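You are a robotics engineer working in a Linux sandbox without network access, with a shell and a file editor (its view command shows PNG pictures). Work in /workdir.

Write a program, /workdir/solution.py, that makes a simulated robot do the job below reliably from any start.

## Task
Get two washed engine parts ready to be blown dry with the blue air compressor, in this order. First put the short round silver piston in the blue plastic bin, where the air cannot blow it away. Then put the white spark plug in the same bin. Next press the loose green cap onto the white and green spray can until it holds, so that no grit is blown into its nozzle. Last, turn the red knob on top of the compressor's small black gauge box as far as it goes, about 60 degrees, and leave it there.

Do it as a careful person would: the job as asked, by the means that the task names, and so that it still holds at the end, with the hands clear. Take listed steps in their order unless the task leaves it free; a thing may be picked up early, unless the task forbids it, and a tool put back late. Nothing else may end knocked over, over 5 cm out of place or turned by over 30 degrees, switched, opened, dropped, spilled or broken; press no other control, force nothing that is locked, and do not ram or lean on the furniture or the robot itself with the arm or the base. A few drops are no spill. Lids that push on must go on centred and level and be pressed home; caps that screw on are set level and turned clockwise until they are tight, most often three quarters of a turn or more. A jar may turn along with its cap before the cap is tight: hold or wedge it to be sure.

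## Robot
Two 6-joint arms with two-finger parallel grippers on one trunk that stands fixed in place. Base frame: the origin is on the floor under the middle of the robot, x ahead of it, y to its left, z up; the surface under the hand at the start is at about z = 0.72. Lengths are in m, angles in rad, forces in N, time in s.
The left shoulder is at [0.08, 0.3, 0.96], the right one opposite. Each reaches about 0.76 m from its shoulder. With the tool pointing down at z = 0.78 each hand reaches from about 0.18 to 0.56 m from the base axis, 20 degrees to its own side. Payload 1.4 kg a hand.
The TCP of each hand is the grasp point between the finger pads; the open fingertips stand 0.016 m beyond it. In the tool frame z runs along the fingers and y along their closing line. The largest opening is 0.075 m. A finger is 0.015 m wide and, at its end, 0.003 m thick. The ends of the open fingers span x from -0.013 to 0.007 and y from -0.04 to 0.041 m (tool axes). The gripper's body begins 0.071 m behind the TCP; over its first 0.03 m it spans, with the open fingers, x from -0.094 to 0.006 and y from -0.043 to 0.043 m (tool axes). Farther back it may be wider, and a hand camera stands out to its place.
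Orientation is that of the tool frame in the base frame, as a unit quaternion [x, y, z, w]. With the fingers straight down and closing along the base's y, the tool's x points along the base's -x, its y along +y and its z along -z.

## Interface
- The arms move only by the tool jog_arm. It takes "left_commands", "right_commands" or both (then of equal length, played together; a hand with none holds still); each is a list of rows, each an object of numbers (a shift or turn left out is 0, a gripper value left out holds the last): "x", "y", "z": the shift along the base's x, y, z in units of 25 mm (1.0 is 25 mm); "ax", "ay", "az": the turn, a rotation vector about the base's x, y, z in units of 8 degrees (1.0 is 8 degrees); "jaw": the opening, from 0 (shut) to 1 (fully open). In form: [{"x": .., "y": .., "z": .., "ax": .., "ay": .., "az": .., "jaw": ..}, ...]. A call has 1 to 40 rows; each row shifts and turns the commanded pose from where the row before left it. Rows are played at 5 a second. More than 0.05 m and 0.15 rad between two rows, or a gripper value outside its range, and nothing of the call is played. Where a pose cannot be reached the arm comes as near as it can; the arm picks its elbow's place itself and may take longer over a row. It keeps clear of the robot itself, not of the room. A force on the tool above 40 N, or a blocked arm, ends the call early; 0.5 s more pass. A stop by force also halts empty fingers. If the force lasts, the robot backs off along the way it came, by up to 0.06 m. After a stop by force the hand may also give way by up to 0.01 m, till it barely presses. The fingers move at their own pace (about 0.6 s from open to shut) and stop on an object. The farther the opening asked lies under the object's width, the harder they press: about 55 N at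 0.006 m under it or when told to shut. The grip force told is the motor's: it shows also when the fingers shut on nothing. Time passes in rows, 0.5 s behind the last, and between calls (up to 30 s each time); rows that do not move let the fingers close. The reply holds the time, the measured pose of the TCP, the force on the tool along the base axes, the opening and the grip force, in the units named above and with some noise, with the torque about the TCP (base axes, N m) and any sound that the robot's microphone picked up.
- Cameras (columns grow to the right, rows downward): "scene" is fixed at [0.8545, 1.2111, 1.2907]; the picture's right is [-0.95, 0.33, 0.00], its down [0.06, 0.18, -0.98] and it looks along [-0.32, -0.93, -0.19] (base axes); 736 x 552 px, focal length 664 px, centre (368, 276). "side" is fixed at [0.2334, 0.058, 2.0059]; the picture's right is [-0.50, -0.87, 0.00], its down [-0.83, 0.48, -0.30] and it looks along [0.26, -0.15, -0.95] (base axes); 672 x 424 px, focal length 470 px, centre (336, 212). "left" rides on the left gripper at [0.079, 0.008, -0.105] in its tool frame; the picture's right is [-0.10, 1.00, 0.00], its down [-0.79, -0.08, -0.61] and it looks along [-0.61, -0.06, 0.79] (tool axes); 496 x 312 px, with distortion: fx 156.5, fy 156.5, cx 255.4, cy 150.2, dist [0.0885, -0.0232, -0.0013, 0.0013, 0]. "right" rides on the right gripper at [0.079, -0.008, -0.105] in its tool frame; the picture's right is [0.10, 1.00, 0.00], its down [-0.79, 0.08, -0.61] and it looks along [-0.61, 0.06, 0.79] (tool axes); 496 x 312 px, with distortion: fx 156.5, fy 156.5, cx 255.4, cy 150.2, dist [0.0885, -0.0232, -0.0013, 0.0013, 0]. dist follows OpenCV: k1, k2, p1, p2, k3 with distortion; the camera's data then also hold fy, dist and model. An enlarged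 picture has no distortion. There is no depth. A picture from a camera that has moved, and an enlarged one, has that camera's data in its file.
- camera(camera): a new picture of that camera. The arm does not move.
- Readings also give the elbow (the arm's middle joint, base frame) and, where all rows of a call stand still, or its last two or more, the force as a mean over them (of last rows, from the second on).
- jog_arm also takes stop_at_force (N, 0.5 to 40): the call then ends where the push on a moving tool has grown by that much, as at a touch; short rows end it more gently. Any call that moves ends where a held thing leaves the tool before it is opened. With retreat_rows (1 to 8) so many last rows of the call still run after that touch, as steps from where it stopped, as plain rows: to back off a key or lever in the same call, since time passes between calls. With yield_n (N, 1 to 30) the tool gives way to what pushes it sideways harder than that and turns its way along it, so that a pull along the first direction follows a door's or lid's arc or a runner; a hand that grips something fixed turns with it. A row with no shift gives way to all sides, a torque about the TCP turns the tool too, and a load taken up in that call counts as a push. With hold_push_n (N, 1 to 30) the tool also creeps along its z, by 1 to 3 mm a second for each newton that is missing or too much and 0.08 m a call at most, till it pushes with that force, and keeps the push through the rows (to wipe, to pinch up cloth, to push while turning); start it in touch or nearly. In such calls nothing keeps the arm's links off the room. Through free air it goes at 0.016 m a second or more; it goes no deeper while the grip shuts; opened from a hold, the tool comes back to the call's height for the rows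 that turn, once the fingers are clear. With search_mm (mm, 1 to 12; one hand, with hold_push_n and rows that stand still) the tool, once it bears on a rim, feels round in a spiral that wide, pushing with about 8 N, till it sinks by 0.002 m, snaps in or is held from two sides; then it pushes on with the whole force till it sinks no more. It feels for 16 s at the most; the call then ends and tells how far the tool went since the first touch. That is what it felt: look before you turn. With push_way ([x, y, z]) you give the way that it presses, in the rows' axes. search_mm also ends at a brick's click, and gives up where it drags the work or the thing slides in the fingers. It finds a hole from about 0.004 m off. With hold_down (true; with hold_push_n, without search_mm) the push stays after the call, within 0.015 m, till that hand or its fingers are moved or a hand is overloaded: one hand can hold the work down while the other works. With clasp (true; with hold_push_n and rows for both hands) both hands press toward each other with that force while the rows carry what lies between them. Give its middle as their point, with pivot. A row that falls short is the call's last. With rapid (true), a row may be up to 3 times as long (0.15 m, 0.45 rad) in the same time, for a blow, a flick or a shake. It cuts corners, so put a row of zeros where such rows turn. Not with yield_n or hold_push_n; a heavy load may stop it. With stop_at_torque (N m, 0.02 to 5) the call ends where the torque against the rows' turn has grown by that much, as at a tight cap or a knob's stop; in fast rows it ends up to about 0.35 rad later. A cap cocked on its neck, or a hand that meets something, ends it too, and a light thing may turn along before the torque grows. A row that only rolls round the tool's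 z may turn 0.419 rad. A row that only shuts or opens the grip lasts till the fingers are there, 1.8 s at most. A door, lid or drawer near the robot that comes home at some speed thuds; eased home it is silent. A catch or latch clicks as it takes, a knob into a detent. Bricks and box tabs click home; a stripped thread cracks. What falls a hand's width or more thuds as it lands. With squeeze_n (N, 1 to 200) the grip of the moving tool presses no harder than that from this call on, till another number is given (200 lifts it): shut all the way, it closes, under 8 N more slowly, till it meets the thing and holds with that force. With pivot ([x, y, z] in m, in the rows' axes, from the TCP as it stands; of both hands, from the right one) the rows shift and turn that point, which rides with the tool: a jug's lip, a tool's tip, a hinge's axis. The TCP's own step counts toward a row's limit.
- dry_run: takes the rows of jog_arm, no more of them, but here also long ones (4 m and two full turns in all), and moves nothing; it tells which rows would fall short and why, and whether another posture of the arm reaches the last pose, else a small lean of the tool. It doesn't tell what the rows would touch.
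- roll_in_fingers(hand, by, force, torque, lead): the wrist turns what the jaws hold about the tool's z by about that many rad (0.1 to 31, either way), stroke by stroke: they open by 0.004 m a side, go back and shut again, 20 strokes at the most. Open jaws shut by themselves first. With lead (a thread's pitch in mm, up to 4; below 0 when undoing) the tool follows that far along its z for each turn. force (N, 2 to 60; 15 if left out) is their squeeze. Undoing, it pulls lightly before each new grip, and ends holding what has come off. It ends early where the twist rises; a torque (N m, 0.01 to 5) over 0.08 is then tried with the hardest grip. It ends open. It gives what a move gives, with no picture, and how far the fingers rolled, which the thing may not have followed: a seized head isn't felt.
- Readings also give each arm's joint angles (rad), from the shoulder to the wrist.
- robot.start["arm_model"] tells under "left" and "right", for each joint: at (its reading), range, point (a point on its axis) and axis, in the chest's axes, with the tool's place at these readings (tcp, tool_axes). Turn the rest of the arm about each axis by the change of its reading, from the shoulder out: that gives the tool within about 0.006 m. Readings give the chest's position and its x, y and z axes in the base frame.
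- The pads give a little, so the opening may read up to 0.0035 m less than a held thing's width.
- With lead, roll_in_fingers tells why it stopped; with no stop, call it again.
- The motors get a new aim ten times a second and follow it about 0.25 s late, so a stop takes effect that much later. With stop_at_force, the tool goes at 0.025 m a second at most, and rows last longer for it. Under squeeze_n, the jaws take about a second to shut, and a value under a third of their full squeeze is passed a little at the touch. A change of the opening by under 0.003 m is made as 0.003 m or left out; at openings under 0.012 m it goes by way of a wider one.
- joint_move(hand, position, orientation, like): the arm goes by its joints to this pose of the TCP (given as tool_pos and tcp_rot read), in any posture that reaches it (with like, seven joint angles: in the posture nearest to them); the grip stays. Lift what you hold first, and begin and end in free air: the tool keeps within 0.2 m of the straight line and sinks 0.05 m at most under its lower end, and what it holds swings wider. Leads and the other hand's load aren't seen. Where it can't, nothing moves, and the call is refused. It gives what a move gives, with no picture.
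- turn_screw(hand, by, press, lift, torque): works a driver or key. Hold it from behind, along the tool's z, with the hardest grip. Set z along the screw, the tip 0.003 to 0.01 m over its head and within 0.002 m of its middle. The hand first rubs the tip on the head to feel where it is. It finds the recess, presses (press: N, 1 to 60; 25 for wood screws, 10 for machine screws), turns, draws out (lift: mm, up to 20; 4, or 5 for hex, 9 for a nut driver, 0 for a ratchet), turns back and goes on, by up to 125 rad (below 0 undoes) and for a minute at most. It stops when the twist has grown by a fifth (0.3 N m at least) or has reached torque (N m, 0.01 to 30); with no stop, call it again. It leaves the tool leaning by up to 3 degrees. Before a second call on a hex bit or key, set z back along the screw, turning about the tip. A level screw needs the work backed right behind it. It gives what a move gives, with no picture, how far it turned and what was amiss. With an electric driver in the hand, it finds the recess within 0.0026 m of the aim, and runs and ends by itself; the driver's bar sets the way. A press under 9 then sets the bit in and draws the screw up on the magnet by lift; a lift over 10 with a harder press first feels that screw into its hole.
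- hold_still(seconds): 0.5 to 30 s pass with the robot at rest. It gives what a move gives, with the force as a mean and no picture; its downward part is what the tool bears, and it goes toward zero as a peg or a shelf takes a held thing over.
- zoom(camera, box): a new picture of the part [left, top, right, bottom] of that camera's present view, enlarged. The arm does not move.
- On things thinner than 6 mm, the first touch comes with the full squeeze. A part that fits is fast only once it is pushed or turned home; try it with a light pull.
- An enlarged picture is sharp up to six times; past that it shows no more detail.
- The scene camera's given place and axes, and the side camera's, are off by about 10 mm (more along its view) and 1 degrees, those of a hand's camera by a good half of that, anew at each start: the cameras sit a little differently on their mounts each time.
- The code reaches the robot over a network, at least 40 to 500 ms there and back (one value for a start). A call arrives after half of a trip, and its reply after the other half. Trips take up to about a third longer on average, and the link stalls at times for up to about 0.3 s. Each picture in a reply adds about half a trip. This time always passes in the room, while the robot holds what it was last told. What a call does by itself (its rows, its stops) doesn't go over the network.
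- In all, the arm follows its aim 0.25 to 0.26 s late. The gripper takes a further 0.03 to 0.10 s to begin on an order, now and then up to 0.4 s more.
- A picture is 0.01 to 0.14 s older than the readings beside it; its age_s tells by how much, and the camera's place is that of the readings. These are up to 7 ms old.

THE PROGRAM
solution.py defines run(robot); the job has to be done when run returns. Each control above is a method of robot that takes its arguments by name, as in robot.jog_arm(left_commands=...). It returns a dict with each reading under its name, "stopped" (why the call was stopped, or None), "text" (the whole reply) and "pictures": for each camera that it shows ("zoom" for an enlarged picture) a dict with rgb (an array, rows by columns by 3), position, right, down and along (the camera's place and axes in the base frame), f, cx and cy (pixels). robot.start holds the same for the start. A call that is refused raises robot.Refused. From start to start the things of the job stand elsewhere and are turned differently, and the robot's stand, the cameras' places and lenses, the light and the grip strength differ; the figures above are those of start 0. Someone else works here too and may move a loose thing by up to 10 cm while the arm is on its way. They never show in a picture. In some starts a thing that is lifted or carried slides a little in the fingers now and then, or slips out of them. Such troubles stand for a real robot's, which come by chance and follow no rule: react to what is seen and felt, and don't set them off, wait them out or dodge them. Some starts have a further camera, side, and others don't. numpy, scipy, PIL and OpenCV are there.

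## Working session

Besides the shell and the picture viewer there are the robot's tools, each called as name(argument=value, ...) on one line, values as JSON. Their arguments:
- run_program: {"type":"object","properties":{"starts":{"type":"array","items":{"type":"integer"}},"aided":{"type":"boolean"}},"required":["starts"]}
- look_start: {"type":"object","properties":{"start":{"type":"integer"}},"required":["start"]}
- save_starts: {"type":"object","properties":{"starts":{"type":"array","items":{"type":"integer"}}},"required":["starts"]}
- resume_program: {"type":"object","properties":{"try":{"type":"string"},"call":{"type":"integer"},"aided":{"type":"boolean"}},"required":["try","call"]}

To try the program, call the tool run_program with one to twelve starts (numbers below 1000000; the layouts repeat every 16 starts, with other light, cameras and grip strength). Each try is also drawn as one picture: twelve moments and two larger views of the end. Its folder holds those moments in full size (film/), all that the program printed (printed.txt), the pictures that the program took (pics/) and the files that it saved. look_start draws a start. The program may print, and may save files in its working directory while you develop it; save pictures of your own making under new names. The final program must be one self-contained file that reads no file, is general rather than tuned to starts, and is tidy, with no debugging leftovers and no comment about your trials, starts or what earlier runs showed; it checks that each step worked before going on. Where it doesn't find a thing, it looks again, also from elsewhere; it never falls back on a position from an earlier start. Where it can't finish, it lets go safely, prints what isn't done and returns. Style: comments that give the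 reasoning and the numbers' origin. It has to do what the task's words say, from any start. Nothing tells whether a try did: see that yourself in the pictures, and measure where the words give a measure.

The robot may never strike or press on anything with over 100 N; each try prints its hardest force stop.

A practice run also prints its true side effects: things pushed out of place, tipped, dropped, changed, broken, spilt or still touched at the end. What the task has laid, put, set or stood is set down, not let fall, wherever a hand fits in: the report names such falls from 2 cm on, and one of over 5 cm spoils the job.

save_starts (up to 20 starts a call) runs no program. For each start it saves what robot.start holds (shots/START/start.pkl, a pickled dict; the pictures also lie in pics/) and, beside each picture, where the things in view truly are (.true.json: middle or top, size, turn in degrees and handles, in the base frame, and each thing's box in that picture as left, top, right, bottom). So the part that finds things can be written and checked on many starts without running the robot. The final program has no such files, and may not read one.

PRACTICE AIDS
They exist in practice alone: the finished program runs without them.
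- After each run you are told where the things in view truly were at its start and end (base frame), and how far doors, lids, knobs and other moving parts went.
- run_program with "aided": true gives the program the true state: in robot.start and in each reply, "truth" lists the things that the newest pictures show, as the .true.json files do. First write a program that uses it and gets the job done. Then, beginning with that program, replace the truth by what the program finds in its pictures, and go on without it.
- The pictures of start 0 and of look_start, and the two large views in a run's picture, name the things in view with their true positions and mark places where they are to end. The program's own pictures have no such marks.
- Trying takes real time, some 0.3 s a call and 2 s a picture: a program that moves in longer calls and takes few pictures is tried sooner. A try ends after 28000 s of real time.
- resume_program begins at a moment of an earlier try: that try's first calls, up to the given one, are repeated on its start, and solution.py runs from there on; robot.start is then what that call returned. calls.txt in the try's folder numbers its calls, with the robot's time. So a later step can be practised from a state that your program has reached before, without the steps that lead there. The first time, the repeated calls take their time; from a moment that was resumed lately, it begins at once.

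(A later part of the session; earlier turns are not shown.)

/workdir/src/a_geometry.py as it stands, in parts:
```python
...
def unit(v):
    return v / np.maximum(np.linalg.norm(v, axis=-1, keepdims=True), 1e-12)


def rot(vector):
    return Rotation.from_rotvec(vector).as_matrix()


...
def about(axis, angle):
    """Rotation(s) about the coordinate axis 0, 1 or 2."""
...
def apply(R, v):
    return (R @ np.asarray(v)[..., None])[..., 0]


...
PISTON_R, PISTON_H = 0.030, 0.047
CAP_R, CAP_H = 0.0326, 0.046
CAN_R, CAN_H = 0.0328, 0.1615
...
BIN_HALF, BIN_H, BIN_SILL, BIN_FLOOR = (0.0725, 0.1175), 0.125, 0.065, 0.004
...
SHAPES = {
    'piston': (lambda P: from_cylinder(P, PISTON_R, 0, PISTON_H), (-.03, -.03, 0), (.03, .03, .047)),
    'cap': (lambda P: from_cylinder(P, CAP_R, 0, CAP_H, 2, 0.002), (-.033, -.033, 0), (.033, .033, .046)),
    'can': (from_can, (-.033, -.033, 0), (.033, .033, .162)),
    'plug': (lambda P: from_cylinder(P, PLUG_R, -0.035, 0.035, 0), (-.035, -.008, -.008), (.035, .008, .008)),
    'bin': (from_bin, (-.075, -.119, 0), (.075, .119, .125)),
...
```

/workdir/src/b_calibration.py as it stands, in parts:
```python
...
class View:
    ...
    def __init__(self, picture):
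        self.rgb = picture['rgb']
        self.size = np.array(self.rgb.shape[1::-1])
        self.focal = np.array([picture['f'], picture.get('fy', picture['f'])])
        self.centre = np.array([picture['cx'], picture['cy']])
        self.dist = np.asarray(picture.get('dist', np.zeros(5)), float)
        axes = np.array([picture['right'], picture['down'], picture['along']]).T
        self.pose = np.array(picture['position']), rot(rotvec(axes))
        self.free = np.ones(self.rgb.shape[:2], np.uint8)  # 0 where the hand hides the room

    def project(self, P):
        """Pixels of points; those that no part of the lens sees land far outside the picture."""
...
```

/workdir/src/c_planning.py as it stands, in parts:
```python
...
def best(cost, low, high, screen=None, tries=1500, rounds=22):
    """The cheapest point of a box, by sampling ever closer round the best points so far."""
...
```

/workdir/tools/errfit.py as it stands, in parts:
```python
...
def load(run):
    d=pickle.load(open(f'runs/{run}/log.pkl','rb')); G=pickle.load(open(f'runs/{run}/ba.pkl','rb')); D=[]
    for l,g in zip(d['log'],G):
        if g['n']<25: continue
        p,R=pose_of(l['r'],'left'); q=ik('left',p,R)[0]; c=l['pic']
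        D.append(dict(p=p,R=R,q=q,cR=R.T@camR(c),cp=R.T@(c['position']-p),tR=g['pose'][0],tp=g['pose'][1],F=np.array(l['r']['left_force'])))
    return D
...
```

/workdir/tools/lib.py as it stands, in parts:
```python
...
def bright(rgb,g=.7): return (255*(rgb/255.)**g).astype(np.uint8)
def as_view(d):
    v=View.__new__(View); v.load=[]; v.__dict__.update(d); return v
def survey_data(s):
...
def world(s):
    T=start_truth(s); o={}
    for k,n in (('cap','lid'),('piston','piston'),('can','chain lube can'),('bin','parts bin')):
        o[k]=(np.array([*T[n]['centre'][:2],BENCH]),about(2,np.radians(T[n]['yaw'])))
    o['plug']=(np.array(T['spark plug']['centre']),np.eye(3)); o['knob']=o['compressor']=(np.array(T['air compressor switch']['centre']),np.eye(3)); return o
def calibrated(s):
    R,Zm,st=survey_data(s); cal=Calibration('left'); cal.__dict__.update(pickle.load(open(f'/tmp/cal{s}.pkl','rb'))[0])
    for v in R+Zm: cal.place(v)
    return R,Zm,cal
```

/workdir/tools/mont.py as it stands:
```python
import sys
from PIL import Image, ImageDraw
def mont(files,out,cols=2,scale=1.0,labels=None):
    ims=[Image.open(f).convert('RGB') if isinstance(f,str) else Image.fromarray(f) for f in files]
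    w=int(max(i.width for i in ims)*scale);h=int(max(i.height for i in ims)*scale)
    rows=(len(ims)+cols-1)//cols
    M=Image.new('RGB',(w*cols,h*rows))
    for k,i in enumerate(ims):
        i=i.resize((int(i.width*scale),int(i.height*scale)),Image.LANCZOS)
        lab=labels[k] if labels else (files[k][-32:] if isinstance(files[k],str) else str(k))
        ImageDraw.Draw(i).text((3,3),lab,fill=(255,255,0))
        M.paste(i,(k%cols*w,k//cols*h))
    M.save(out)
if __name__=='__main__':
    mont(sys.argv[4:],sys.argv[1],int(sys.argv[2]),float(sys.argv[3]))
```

View /workdir/view/a.png

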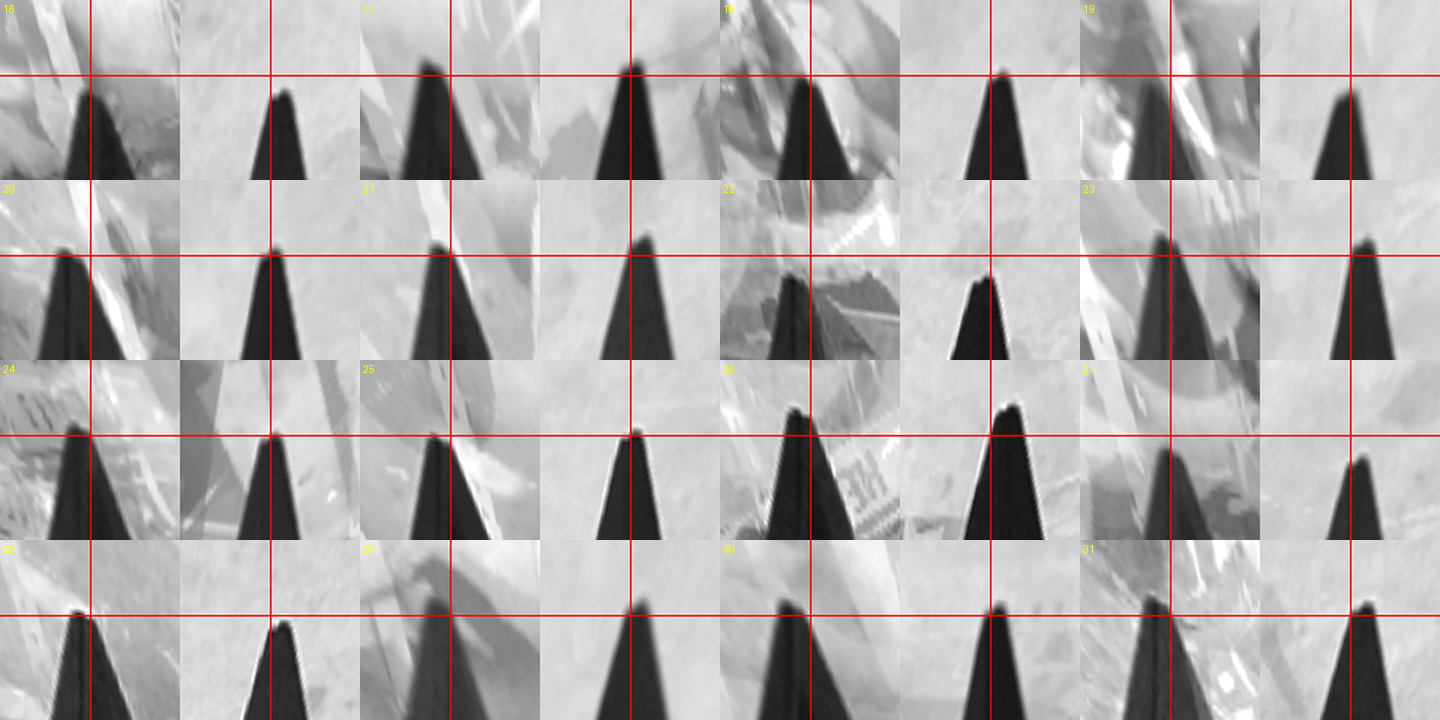

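```bash
cd /workdir && cat > src/e_seeing.py <<'EOF'


# ---------------------------------------------------------------- finding the things
# A thing is found where its edges and colours fit the pictures best. An edge point is a row of
# four vectors: its place, the edge's direction and the normals of the two faces that meet there.

def ring(radius, height, count, face=Z):
    angle = (np.arange(count) + 0.5) * 2 * np.pi / count
    out = np.stack([np.cos(angle), np.sin(angle), 0 * angle], -1)
    return np.stack([radius * out + height * Z, np.cross(Z, out), out, face + 0 * out], 1)


def line(a, b, count, *faces):
    a, b = np.array(a, float), np.array(b, float)
    points = a + (b - a) * (np.arange(count)[:, None] + 0.5) / count
    return np.stack(np.broadcast_arrays(points, unit(b - a), faces[0], faces[-1]), 1)


def bin_edges():
    edges = []
    (x, y), (fx, fy) = BIN_HALF, (0.0705, 0.1155)
    for s in (-1, 1):
        edges += [line((s * x, -y, BIN_H), (s * x, y, BIN_H), 12, Z), line((s * fx, -fy, 0), (s * fx, fy, 0), 10, s * X),
                  line((-fx, s * fy, 0), (fx, s * fy, 0), 6, s * Y)]
        edges += [line((s * fx, t * fy, 0), (s * fx, t * fy, BIN_H), 6, s * X, t * Y) for t in (-1, 1)]
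    edges += [line((-x, y, BIN_H), (x, y, BIN_H), 8, Z), line((-.055, -fy, BIN_SILL), (.055, -fy, BIN_SILL), 8, -Y)]
    return np.concatenate(edges)


class Look:
    """What a thing looks like: edges, round walls (radius, from, to, points) and coloured spots."""

    def __init__(self, edges, walls, spots, step, turns=1, axes=np.eye(3)):
        self.edges, self.walls, self.spots = np.concatenate(edges), walls, spots
        self.step, self.turns, self.axes = step, turns, axes

    def outline(self, eye):
        """Places, directions and visibility of the edge points for eyes (n, 3) in the thing's frame."""
        eye = eye @ self.axes
        shape = (len(eye),) + self.edges[:, 0].shape
        points, ways = [np.broadcast_to(self.edges[:, 0], shape)], [np.broadcast_to(self.edges[:, 1], shape)]
        sight = eye[:, None] - self.edges[:, 0]
        seen = [((sight * self.edges[:, 2]).sum(-1) > 0) | ((sight * self.edges[:, 3]).sum(-1) > 0)]
        away, bearing = np.hypot(eye[:, 0], eye[:, 1]), np.arctan2(eye[:, 1], eye[:, 0])
        for radius, low, high, count in self.walls:
            for s in (-1, 1):  # a round wall's outline lies where the sight grazes it
                angle = bearing + s * np.arccos(np.minimum(radius / away, 1))
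                foot = radius * np.stack([np.cos(angle), np.sin(angle), 0 * angle], -1)
                points.append(foot[:, None] + np.linspace(low, high, count)[:, None] * Z)
                ways.append(np.broadcast_to(Z, points[-1].shape))
                seen.append(np.repeat((away > 1.5 * radius)[:, None], count, 1))
        return np.concatenate(points, 1) @ self.axes.T, np.concatenate(ways, 1) @ self.axes.T, np.concatenate(seen, 1)


def dots(radius, height, count=6):
    return ring(radius, height, count)[:, 0]


def along_x(*places):
    return np.outer(places, X)


LOOKS = {
    'piston': Look([ring(PISTON_R - 0.0003, PISTON_H, 32), ring(PISTON_R, 0, 16, -Z)], [(PISTON_R, 0.008, 0.042, 4)],
                   [('grey', 0.3, dots(0.018, PISTON_H))], 0.005),
    'cap': Look([ring(CAP_R - 0.0008, CAP_H - 0.0006, 24), ring(CAP_R, 0, 24, -Z)], [(CAP_R, 0.005, 0.04, 4)],
                [('green', 1, np.r_[dots(0.022, 0.04), dots(0.022, 0.008)])], 0.005),
    'can': Look([ring(CAN_R, 0.003, 16, -Z), ring(CAN_R, 0.1235, 24, -Z), ring(0.0165, 0.147, 12), ring(0.0078, CAN_H, 8)],
                [(CAN_R, 0.015, 0.115, 8)], [('grey', 0.3, dots(0.015, 0.14))], 0.005),
    'plug': Look([ring(0.005, 0.035, 4)], [(0.00525, -0.025, 0, 5), (0.005, 0.02, 0.033, 3)],
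                 [('white', 1, along_x(-.024, -.018, -.012, -.006, 0)), ('white', -0.5, along_x(.02, .026, .032))],
                 0.003, 24, about(1, np.pi / 2)),
    'bin': Look([bin_edges()], [], [('blue', 1, np.array([(x, y, z) for x in (-.06, .06) for y in (-.1, 0, .1) for z in (.01, .06)]))],
                0.01, 48),
    'knob': Look([ring(0.014, -0.012, 12, -Z)], [(0.0135, -0.01, 0, 2)], [('red', 1, np.r_[dots(0.008, -0.006), [0.008 * Z]])], 0.004),
}


def colour_map(view, kind, scale):
    """How much each pixel is of a kind, from 0 to 1; scale is in pixels a metre."""
    rgb = cv2.GaussianBlur(view.rgb.astype(np.float32), (0, 0), 0.8)
    if kind == 'white':  # brighter than what lies within 1 cm on either side
        light = np.log(rgb.min(2) + 10)
        disc = cv2.getStructuringElement(cv2.MORPH_ELLIPSE, (int(0.011 * scale) * 2 + 3,) * 2)
        return np.clip((cv2.morphologyEx(light, cv2.MORPH_TOPHAT, disc) - 0.08) / 0.25, 0, 1)
    # A colour cast lifts one channel by up to 15 % over the others, a paint by 35 % and more.
    leads = (rgb - np.maximum(np.roll(rgb, 1, 2), np.roll(rgb, 2, 2))) / (rgb + 10)
    paints = np.clip((leads - 0.14) / 0.14, 0, 1)
    return 1 - paints.max(2) if kind == 'grey' else paints[..., ('red', 'green', 'blue').index(kind)].copy()


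def edge_map(view, blur, contrast):
    """The edges' directions as doubled angles, of length 1 where they are well over that contrast."""
    light = cv2.GaussianBlur(np.log(view.rgb.astype(np.float32) + 20), (0, 0), blur)
    gx, gy = (cv2.Scharr(light, -1, *d) * (np.hypot(blur, 1) * 2.5 / 32) for d in ((1, 0), (0, 1)))
    xx, yy, xy = (gx * gx).mean(2), (gy * gy).mean(2), (gx * gy).mean(2)
    return np.dstack([yy - xx, -2 * xy]) / (xx + yy + contrast ** 2)[..., None]


def looked_up(view, key, pixels):
    """Values of a map of the picture, which is made when it is first asked for."""
    if key not in view.maps:
        view.maps[key] = (edge_map(view, *key[1:]) if key[0] == 'edge' else colour_map(view, *key)).astype(np.float32)
    return cv2.remap(view.maps[key], pixels.astype(np.float32) - 0.5, None, cv2.INTER_LINEAR)


def in_sight(view, pixels):
    return cv2.remap(view.free, pixels.astype(np.float32) - 0.5, None, cv2.INTER_NEAREST) > 0


def pixels_a_metre(view, position):
    # Rounded to steps of a third, so that the maps made for it are used again.
    scale = view.focal[0] / np.clip(np.linalg.norm(position.mean(0) - view.pose[0]), 0.1, 1)
    return 1.33 ** np.round(np.log(scale) / np.log(1.33))


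def colour_fit(name, pose, views):
    """For a stack of poses: how well the thing's colours show where they should."""
    total = 0
    for kind, weight, spots in LOOKS[name].spots:
        points = pose[0][:, None] + spots @ np.swapaxes(pose[1], -1, -2)
        sums, counts = 0, 0
        for view in views:
            pixels = view.project(points)
            seen = in_sight(view, pixels)
            key = kind, pixels_a_metre(view, pose[0]) if kind == 'white' else 0
            sums, counts = sums + (looked_up(view, key, pixels) * seen).sum(1), counts + seen.sum(1)
        total = total + weight * sums / np.maximum(counts, 0.3 * len(views) * len(spots))
    return total


def edge_fit(name, pose, views, within):
    """For a stack of poses: the share of the thing's edges that show within that distance."""
    sums, counts, possible = 0, 0, 0
    back = np.swapaxes(pose[1], -1, -2)
    for view in views:
        points, ways, seen = LOOKS[name].outline(apply(back, view.pose[0] - pose[0]))
        possible = possible + seen.sum(1)
        points = pose[0][:, None] + points @ back
        pixels = view.project(points)
        way = unit(view.project(points + 0.001 * ways @ back) - pixels)
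        seen &= in_sight(view, pixels)
        blur = max(0.7, round(0.5 * within * pixels_a_metre(view, pose[0]), 1))
        edge = looked_up(view, ('edge', blur, 0.07 if within > 0.001 else 0.15), pixels)
        agree = edge[..., 0] * (way[..., 0] ** 2 - way[..., 1] ** 2) + edge[..., 1] * 2 * way[..., 0] * way[..., 1]
        sums, counts = sums + (agree * seen).sum(1), counts + seen.sum(1)
    return sums / np.maximum(counts, 0.3 * possible + 1)


def refined(name, pose, views, shifts, turns=(), reach=0.006):
    """The best-fitting pose near one, shifted along and turned about the given directions."""
    shifts, turns = np.reshape(shifts, (-1, 3)), np.reshape(turns, (-1, 3))
    size = np.linalg.norm(SHAPES[name][2])
    pattern = np.random.default_rng(0).uniform(-1, 1, (40 * (len(shifts) + len(turns)), len(shifts) + len(turns)))
    pattern[0] = 0
    while True:
        x = pattern * reach
        poses = pose[0] + x[:, :len(shifts)] @ shifts, rot(x[:, len(shifts):] @ turns / size) @ pose[1]
        within = 0.004 if reach > 0.004 else 0.002 if reach > 0.0012 else 0.0008
        fits = edge_fit(name, poses, views, within)
        k = (fits + 0.5 * colour_fit(name, poses, views)).argmax()
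        pose, reach = (poses[0][k], poses[1][k]), reach * 0.6
        if reach < 0.0003:
            return pose


def fit(name, pose, views):
    poses = pose[0][None], pose[1][None]
    return edge_fit(name, poses, views, 0.002)[0], colour_fit(name, poses, views)[0]


def search(name, views, low, high, height, resting=np.eye(3)):
    """The best-fitting pose of a thing at that height, within a rectangle of the bench."""
    look = LOOKS[name]
    x, y = np.meshgrid(*[np.arange(a, b, look.step) for a, b in zip(low, high)])
    places = np.c_[x.ravel(), y.ravel(), np.full(x.size, height)]
    turns = about(2, np.arange(look.turns) * 2 * np.pi / look.turns) @ resting
    # The colours narrow it down, first at any one turn, then at each; the edges decide.
    colours = np.max([colour_fit(name, (places, R), views) for R in turns[::max(1, look.turns // 6)]], 0)
    places = places[np.argsort(-colours)[:max(400, (colours > 0.8 * colours.max()).sum() // look.turns)]]
    poses = np.repeat(places, len(turns), 0), np.tile(turns, (len(places), 1, 1))
    colours = colour_fit(name, poses, views)
    keep = np.argsort(-colours)[:3000 if look.turns > 1 else None]
    poses = poses[0][keep], poses[1][keep]
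    fits = edge_fit(name, poses, views, 1.2 * look.step) + colours[keep]
    found = []
    for _ in range(3):
        k = fits.argmax()
        found.append(refined(name, (poses[0][k], poses[1][k]), views, [X, Y], [Z] if look.turns > 1 else (), 1.2 * look.step))
        fits[(np.linalg.norm(poses[0] - poses[0][k], axis=1) < 2.5 * look.step) & (poses[1][:, :, 0] @ poses[1][k, :, 0] > 0.8)] = -9
    return max(found, key=lambda pose: sum(fit(name, pose, views)))
EOF
sed -i "s/        self.free = np.ones(self.rgb.shape\[:2\], np.uint8)  # 0 where the hand hides the room/&\n        self.maps = {}/" src/b_calibration.py
sed -i 's/v.load=\[\]; /v.load=[]; v.maps={}; /' tools/lib.py
cat >> tools/lib.py <<'EOF'
def overlay(v,things,s=1,g=.7):
    im=cv2.resize(bright(v.rgb,g),None,fx=s,fy=s,interpolation=cv2.INTER_CUBIC)
    for name,pose in things.items():
        name=name.split('#')[0]
        if name not in LOOKS: continue
        P,W,seen=LOOKS[name].outline(((v.pose[0]-pose[0])@pose[1])[None]); P=pose[0]+P[0]@pose[1].T; W=W[0]@pose[1].T
        for a,b in zip(v.project(P-.001*W)[seen[0]]*s,v.project(P+.001*W)[seen[0]]*s):
            if abs(a).max()<3000: cv2.line(im,np.round((a-.5)*16).astype(int),np.round((b-.5)*16).astype(int),(255,255,0),1,cv2.LINE_AA,4)
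    return im
def crop_at(im,v,P,half,s=1,out=300):
    c=v.project(P)*s; h=half*v.focal[0]*s/max(((P-v.pose[0])@v.pose[1])[2],.05); k=out/2/h
    return cv2.warpAffine(im,np.array([[k,0,out/2-k*c[0]],[0,k,out/2-k*c[1]]]),(out,out),flags=cv2.INTER_CUBIC)
def yaw_of(R): return np.arctan2(R[1,0],R[0,0])
EOF
cat > tools/det1.py <<'EOF'
from lib import *
for s in map(int,sys.argv[1:]):
    R,Zm,cal=calibrated(s); W=world(s); F={}; out='%d'%s; V=R[:10]+Zm[:10]
    for n in ('piston','cap','can','plug','bin','knob'):
        t0=time.time()
        F[n]=search(n,R+Zm if n=='knob' else V,(.22,-.2) if n!='knob' else (.3,-.45),(.8,.6) if n!='knob' else (.8,0),W[n][0][2])
        e=(F[n][0]-W[n][0])*1e3; f=fit(n,F[n],V if n!='knob' else R+Zm); z=(refined(n,F[n],V if n!='knob' else R+Zm,np.eye(3),[Z] if LOOKS[n].turns>1 else (),.003)[0][2]-W[n][0][2])*1e3
        out+=' | %s %3.0f %3.0f z%2.0f'%(n[:3],e[0],e[1],z)+(' %3.0fd'%np.degrees(yaw_of(F[n][1]@W[n][1].T)) if n in('plug','bin') else '')+' %.2f %.2f %.0fs'%(*f,time.time()-t0)
    print(out,flush=True); pickle.dump(F,open(f'/tmp/found{s}.pkl','wb'))
EOF
export OMP_NUM_THREADS=1 OPENBLAS_NUM_THREADS=1; python3 tools/det1.py 24 25 26 27 28 29 30 31 > /tmp/a.txt & python3 tools/det1.py 16 17 18 19 20 21 22 23; wait; cat /tmp/a.txt
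```

```text
Traceback (most recent call last):
  File "/workdir/tools/det1.py", line 6, in <module>
    F[n]=search(n,R+Zm if n=='knob' else V,(.22,-.2) if n!='knob' else (.3,-.45),(.8,.6) if n!='knob' else (.8,0),W[n][0][2])
         ~~~~~~^^^^^^^^^^^^^^^^^^^^^^^^^^^^^^^^^^^^^^^^^^^^^^^^^^^^^^^^^^^^^^^^^^^^^^^^^^^^^^^^^^^^^^^^^^^^^^^^^^^^^^^^^^^^^^
  File "/workdir/src/e_seeing.py", line 179, in search
    colours = np.max([colour_fit(name, (places, R), views) for R in turns[::max(1, look.turns // 6)]], 0)
                      ~~~~~~~~~~^^^^^^^^^^^^^^^^^^^^^^^^^^
  File "/workdir/src/e_seeing.py", line 125, in colour_fit
    seen = in_sight(view, pixels)
  File "/workdir/src/e_seeing.py", line 108, in in_sight
    return cv2.remap(view.free, pixels.astype(np.float32) - 0.5, None, cv2.INTER_NEAREST) > 0
           ~~~~~~~~~^^^^^^^^^^^^^^^^^^^^^^^^^^^^^^^^^^^^^^^^^^^^^^^^^^^^^^^^^^^^^^^^^^^^^
cv2.error: OpenCV(4.12.0) /io/opencv/modules/imgproc/src/imgwarp.cpp:1713: error: (-215:Assertion failed) dst.cols < SHRT_MAX && dst.rows < SHRT_MAX && src.cols < SHRT_MAX && src.rows < SHRT_MAX in function 'remap'

Traceback (most recent call last):
  File "/workdir/tools/det1.py", line 6, in <module>
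    F[n]=search(n,R+Zm if n=='knob' else V,(.22,-.2) if n!='knob' else (.3,-.45),(.8,.6) if n!='knob' else (.8,0),W[n][0][2])
         ~~~~~~^^^^^^^^^^^^^^^^^^^^^^^^^^^^^^^^^^^^^^^^^^^^^^^^^^^^^^^^^^^^^^^^^^^^^^^^^^^^^^^^^^^^^^^^^^^^^^^^^^^^^^^^^^^^^^
  File "/workdir/src/e_seeing.py", line 179, in search
    colours = np.max([colour_fit(name, (places, R), views) for R in turns[::max(1, look.turns // 6)]], 0)
                      ~~~~~~~~~~^^^^^^^^^^^^^^^^^^^^^^^^^^
  File "/workdir/src/e_seeing.py", line 125, in colour_fit
    seen = in_sight(view, pixels)
  File "/workdir/src/e_seeing.py", line 108, in in_sight
    return cv2.remap(view.free, pixels.astype(np.float32) - 0.5, None, cv2.INTER_NEAREST) > 0
           ~~~~~~~~~^^^^^^^^^^^^^^^^^^^^^^^^^^^^^^^^^^^^^^^^^^^^^^^^^^^^^^^^^^^^^^^^^^^^^
cv2.error: OpenCV(4.12.0) /io/opencv/modules/imgproc/src/imgwarp.cpp:1713: error: (-215:Assertion failed) dst.cols < SHRT_MAX && dst.rows < SHRT_MAX && src.cols < SHRT_MAX && src.rows < SHRT_MAX in function 'remap'
```

```bash
cd /workdir && python3 - <<'EOF'
s=open('src/e_seeing.py').read()
s=s.replace('''def looked_up(view, key, pixels):''','''def sampled(image, pixels):
    pixels = pixels.astype(np.float32) - 0.5
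    return np.concatenate([cv2.remap(image, pixels[k:k + 30000], None, cv2.INTER_LINEAR) for k in range(0, len(pixels), 30000)])


def looked_up(view, key, pixels):''')
s=s.replace("cv2.remap(view.maps[key], pixels.astype(np.float32) - 0.5, None, cv2.INTER_LINEAR)","sampled(view.maps[key], pixels)")
s=s.replace("cv2.remap(view.free, pixels.astype(np.float32) - 0.5, None, cv2.INTER_NEAREST) > 0","sampled(view.free, pixels) > 0")
open('src/e_seeing.py','w').write(s)
EOF
export OMP_NUM_THREADS=1 OPENBLAS_NUM_THREADS=1; python3 tools/det1.py 24 25 26 27 28 29 30 31 > /tmp/a.txt & python3 tools/det1.py 16 17 18 19 20 21 22 23; wait; cat /tmp/a.txt
```

```text
16 | pis -11  -3 z 0 0.75 0.30 5s | cap -35  97 z 0 0.44 0.18 1s | can -13  -1 z 2 0.63 0.30 5s | plu -12  -1 z-1   1d 0.74 0.95 5s | bin -14  -3 z 1  -0d 0.79 0.89 4s | kno -16  -2 z-1 0.25 0.55 1s
17 | pis   8   3 z 0 0.76 0.30 5s | cap   7   3 z-4 0.62 0.82 1s | can   7   1 z 1 0.62 0.30 6s | plu   7   3 z 0   1d 0.71 0.90 6s | bin   7   3 z-2  -1d 0.77 0.97 4s | kno  22  -3 z-0 0.27 0.60 1s
18 | pis  -9   4 z 0 0.74 0.28 5s | cap  -9   5 z-4 0.44 0.49 1s | can  -8   2 z 3 0.63 0.30 6s | plu  -8   4 z 0   1d 0.72 0.92 5s | bin  -9   5 z-1   0d 0.75 0.93 4s | kno  -5  -2 z-1 0.34 0.63 1s
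19 | pis   7 -12 z 1 0.75 0.30 5s | cap   0 -10 z-4 0.48 0.70 1s | can   3 -10 z 2 0.64 0.30 4s | plu   6 -11 z 0  -1d 0.71 0.95 5s | bin   3 -14 z 2  -1d 0.78 0.98 4s | kno  -3   9 z 0 0.37 0.77 1s
20 | pis  -6  -5 z-2 0.77 0.30 5s | cap  -9  -3 z-4 0.80 1.00 1s | can  -6  -6 z-1 0.66 0.30 5s | plu  -6  -5 z 0   0d 0.71 0.94 5s | bin  -7  -7 z 2  -0d 0.67 0.87 4s | kno  -5 -10 z-0 0.45 0.82 1s
21 | pis -13  -7 z-1 0.74 0.30 5s | cap -25  82 z-5 0.46 0.09 1s | can -19  -6 z-1 0.58 0.30 5s | plu -17  -6 z 0  -0d 0.73 0.93 5s | bin -18 -10 z-1  -1d 0.83 0.98 3s | kno -18 -16 z-0 0.38 0.79 1s
22 | pis -11  -8 z-1 0.63 0.30 5s | cap -14  -4 z-5 0.62 0.79 1s | can -12  -8 z-1 0.62 0.30 5s | plu -13  -8 z 1   4d 0.64 0.85 5s | bin -13  -9 z-3   0d 0.76 0.96 4s | kno  -9 -27 z-1 0.17 0.48 1s
23 | pis -14  -9 z 0 0.75 0.30 5s | cap -21  -9 z-4 0.69 0.83 1s | can -20  -9 z 2 0.65 0.30 5s | plu -18  -9 z 0   0d 0.74 0.90 5s | bin -20 -11 z 0  -1d 0.79 0.91 4s | kno -13 -12 z 1 0.37 0.78 1s
24 | pis   5  -1 z-0 0.78 0.30 5s | cap   4  -1 z-4 0.82 0.99 1s | can   3  -2 z 1 0.63 0.26 5s | plu   4  -1 z 0   1d 0.78 0.94 6s | bin   5  -2 z 2   1d 0.80 0.96 4s | kno  49 -162 z-1 0.14 0.33 1s
25 | pis  -9  -7 z-1 0.78 0.30 5s | cap -12  -6 z-4 0.71 0.94 1s | can -11  -7 z 0 0.69 0.30 5s | plu  -9  -7 z-0   0d 0.75 0.93 5s | bin -10  -9 z 0  -1d 0.83 0.99 4s | kno -11  -5 z 0 0.40 0.78 1s
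26 | pis  -1   0 z-0 0.71 0.30 5s | cap   0   1 z-3 0.81 0.96 1s | can   0  -1 z 2 0.67 0.30 5s | plu   0  -0 z 0   0d 0.74 0.89 6s | bin   1  -1 z 0   1d 0.80 0.94 4s | kno   9   2 z-1 0.22 0.59 1s
27 | pis  -9  -2 z-1 0.71 0.30 6s | cap -12  -1 z-3 0.70 0.79 1s | can -11  -2 z 2 0.63 0.30 5s | plu -11  -2 z 0   1d 0.75 0.95 5s | bin -11  -2 z-0  -0d 0.81 0.99 4s | kno  -2  -2 z-0 0.26 0.61 1s
28 | pis -19  -3 z 1 0.73 0.30 6s | cap -22  -3 z-1 0.36 0.31 1s | can -20  -5 z 1 0.63 0.30 6s | plu -20  -4 z-0   0d 0.78 0.78 5s | bin -20  -5 z 0   0d 0.70 0.96 4s | kno -23  13 z-1 0.39 0.78 1s
29 | pis -22 -11 z-1 0.74 0.30 5s | cap -28  -9 z-4 0.59 0.79 1s | can -24 -12 z 2 0.63 0.30 5s | plu -23 -10 z 1  -0d 0.74 0.97 5s | bin -24 -13 z 1  -0d 0.76 0.93 4s | kno -23 -20 z 0 0.46 0.85 1s
30 | pis   3   2 z 2 0.72 0.30 5s | cap   5   1 z-4 0.45 0.54 1s | can   5  -0 z 3 0.59 0.30 5s | plu   5   1 z 0   1d 0.72 0.90 5s | bin   6   2 z 0   0d 0.85 0.91 4s | kno   7   3 z 0 0.25 0.55 1s
31 | pis  11   2 z 0 0.77 0.30 5s | cap  11   2 z-4 0.62 0.66 1s | can  10  -0 z 1 0.65 0.30 5s | plu   9   1 z-1   2d 0.74 0.91 5s | bin  11   3 z 1   0d 0.80 0.93 4s | kno  22  -1 z-2 0.21 0.57 1s
```

```bash
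cd /workdir && cat > tools/ov.py <<'EOF'
from lib import *
ims=[]
for s,names in ((24,('cap','piston','can')),(20,('cap','knob')),(28,('bin',))):
    R,Zm,cal=calibrated(s); F=pickle.load(open(f'/tmp/found{s}.pkl','rb'))
    for n in names:
        P=F[n][0]+Z*{'cap':.023,'piston':.023,'can':.1,'bin':.06,'knob':0}[n]
        sc=[(edge_fit(n,(F[n][0][None],F[n][1][None]),[v],.002)[0]*v.focal[0]/np.linalg.norm(P-v.pose[0]),v) for v in Zm]; sc.sort(key=lambda t:-t[0])
        for _,v in sc[:5]: ims.append(crop_at(overlay(v,{n:F[n]},3,.6),v,P,{'can':.085,'bin':.17,'knob':.04}.get(n,.055),3,300))
mont(ims,'view/a.png',5)
EOF
python3 tools/ov.py
```

```text
(no output)
```

View /workdir/view/a.png

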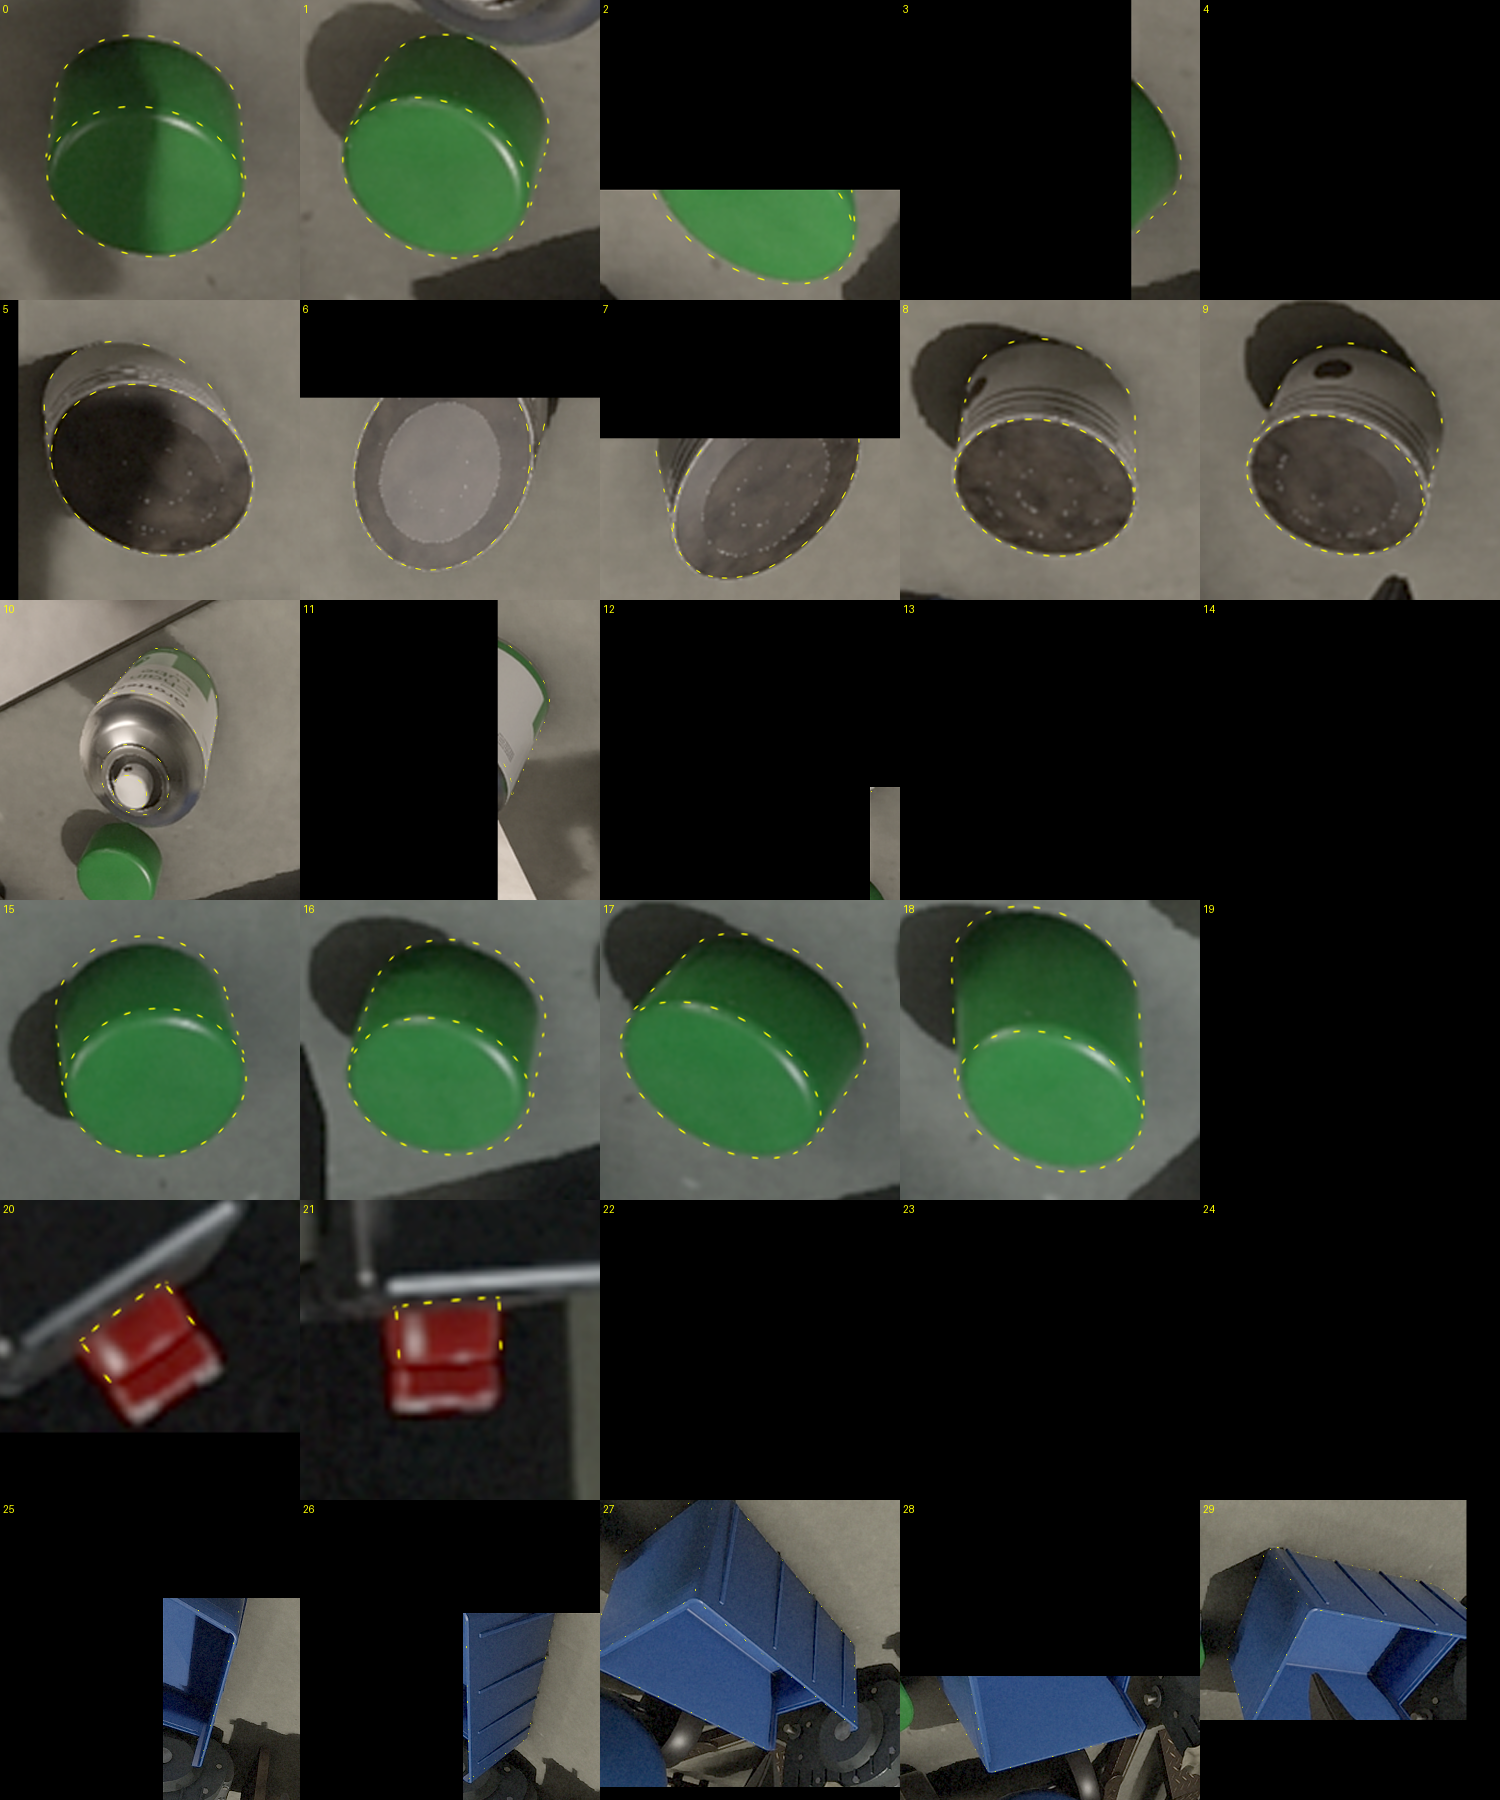

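```bash
cd /workdir && ls . src exp tools runs | head -120 && wc -l src/*.py
```

```text
.:
exp
pics
runs
shots
solution.py
src
start0
tools
view

exp:
dbg.py
fric.py
hand.py
survey.py
survey2.py

runs:
003_start2
004_start13
004_start2
004_start5
005_start11
005_start5
005_start8
006_start13
006_start2
006_start7
006_start8
007_start8
008_start2
008_start8
009_start16
009_start17
009_start18
009_start19
009_start20
009_start21
009_start22
009_start23
010_start23
011_start23
011_start24
011_start25
011_start26
011_start27
011_start28
011_start29
011_start30
011_start31

src:
a_geometry.py
b_calibration.py
c_planning.py
d_arm.py
e_seeing.py
kin0.py

tools:
ba.py
cal1.py
cal2.py
det1.py
dev.py
errfit.py
feas.py
fr.py
fr2.py
gt.py
gtshow.py
gtview.py
lib.py
mont.py
ov.py
rect.py
summ.py
tips.py
  228 src/a_geometry.py
  200 src/b_calibration.py
  141 src/c_planning.py
  107 src/d_arm.py
  196 src/e_seeing.py
   37 src/kin0.py
  909 total
```

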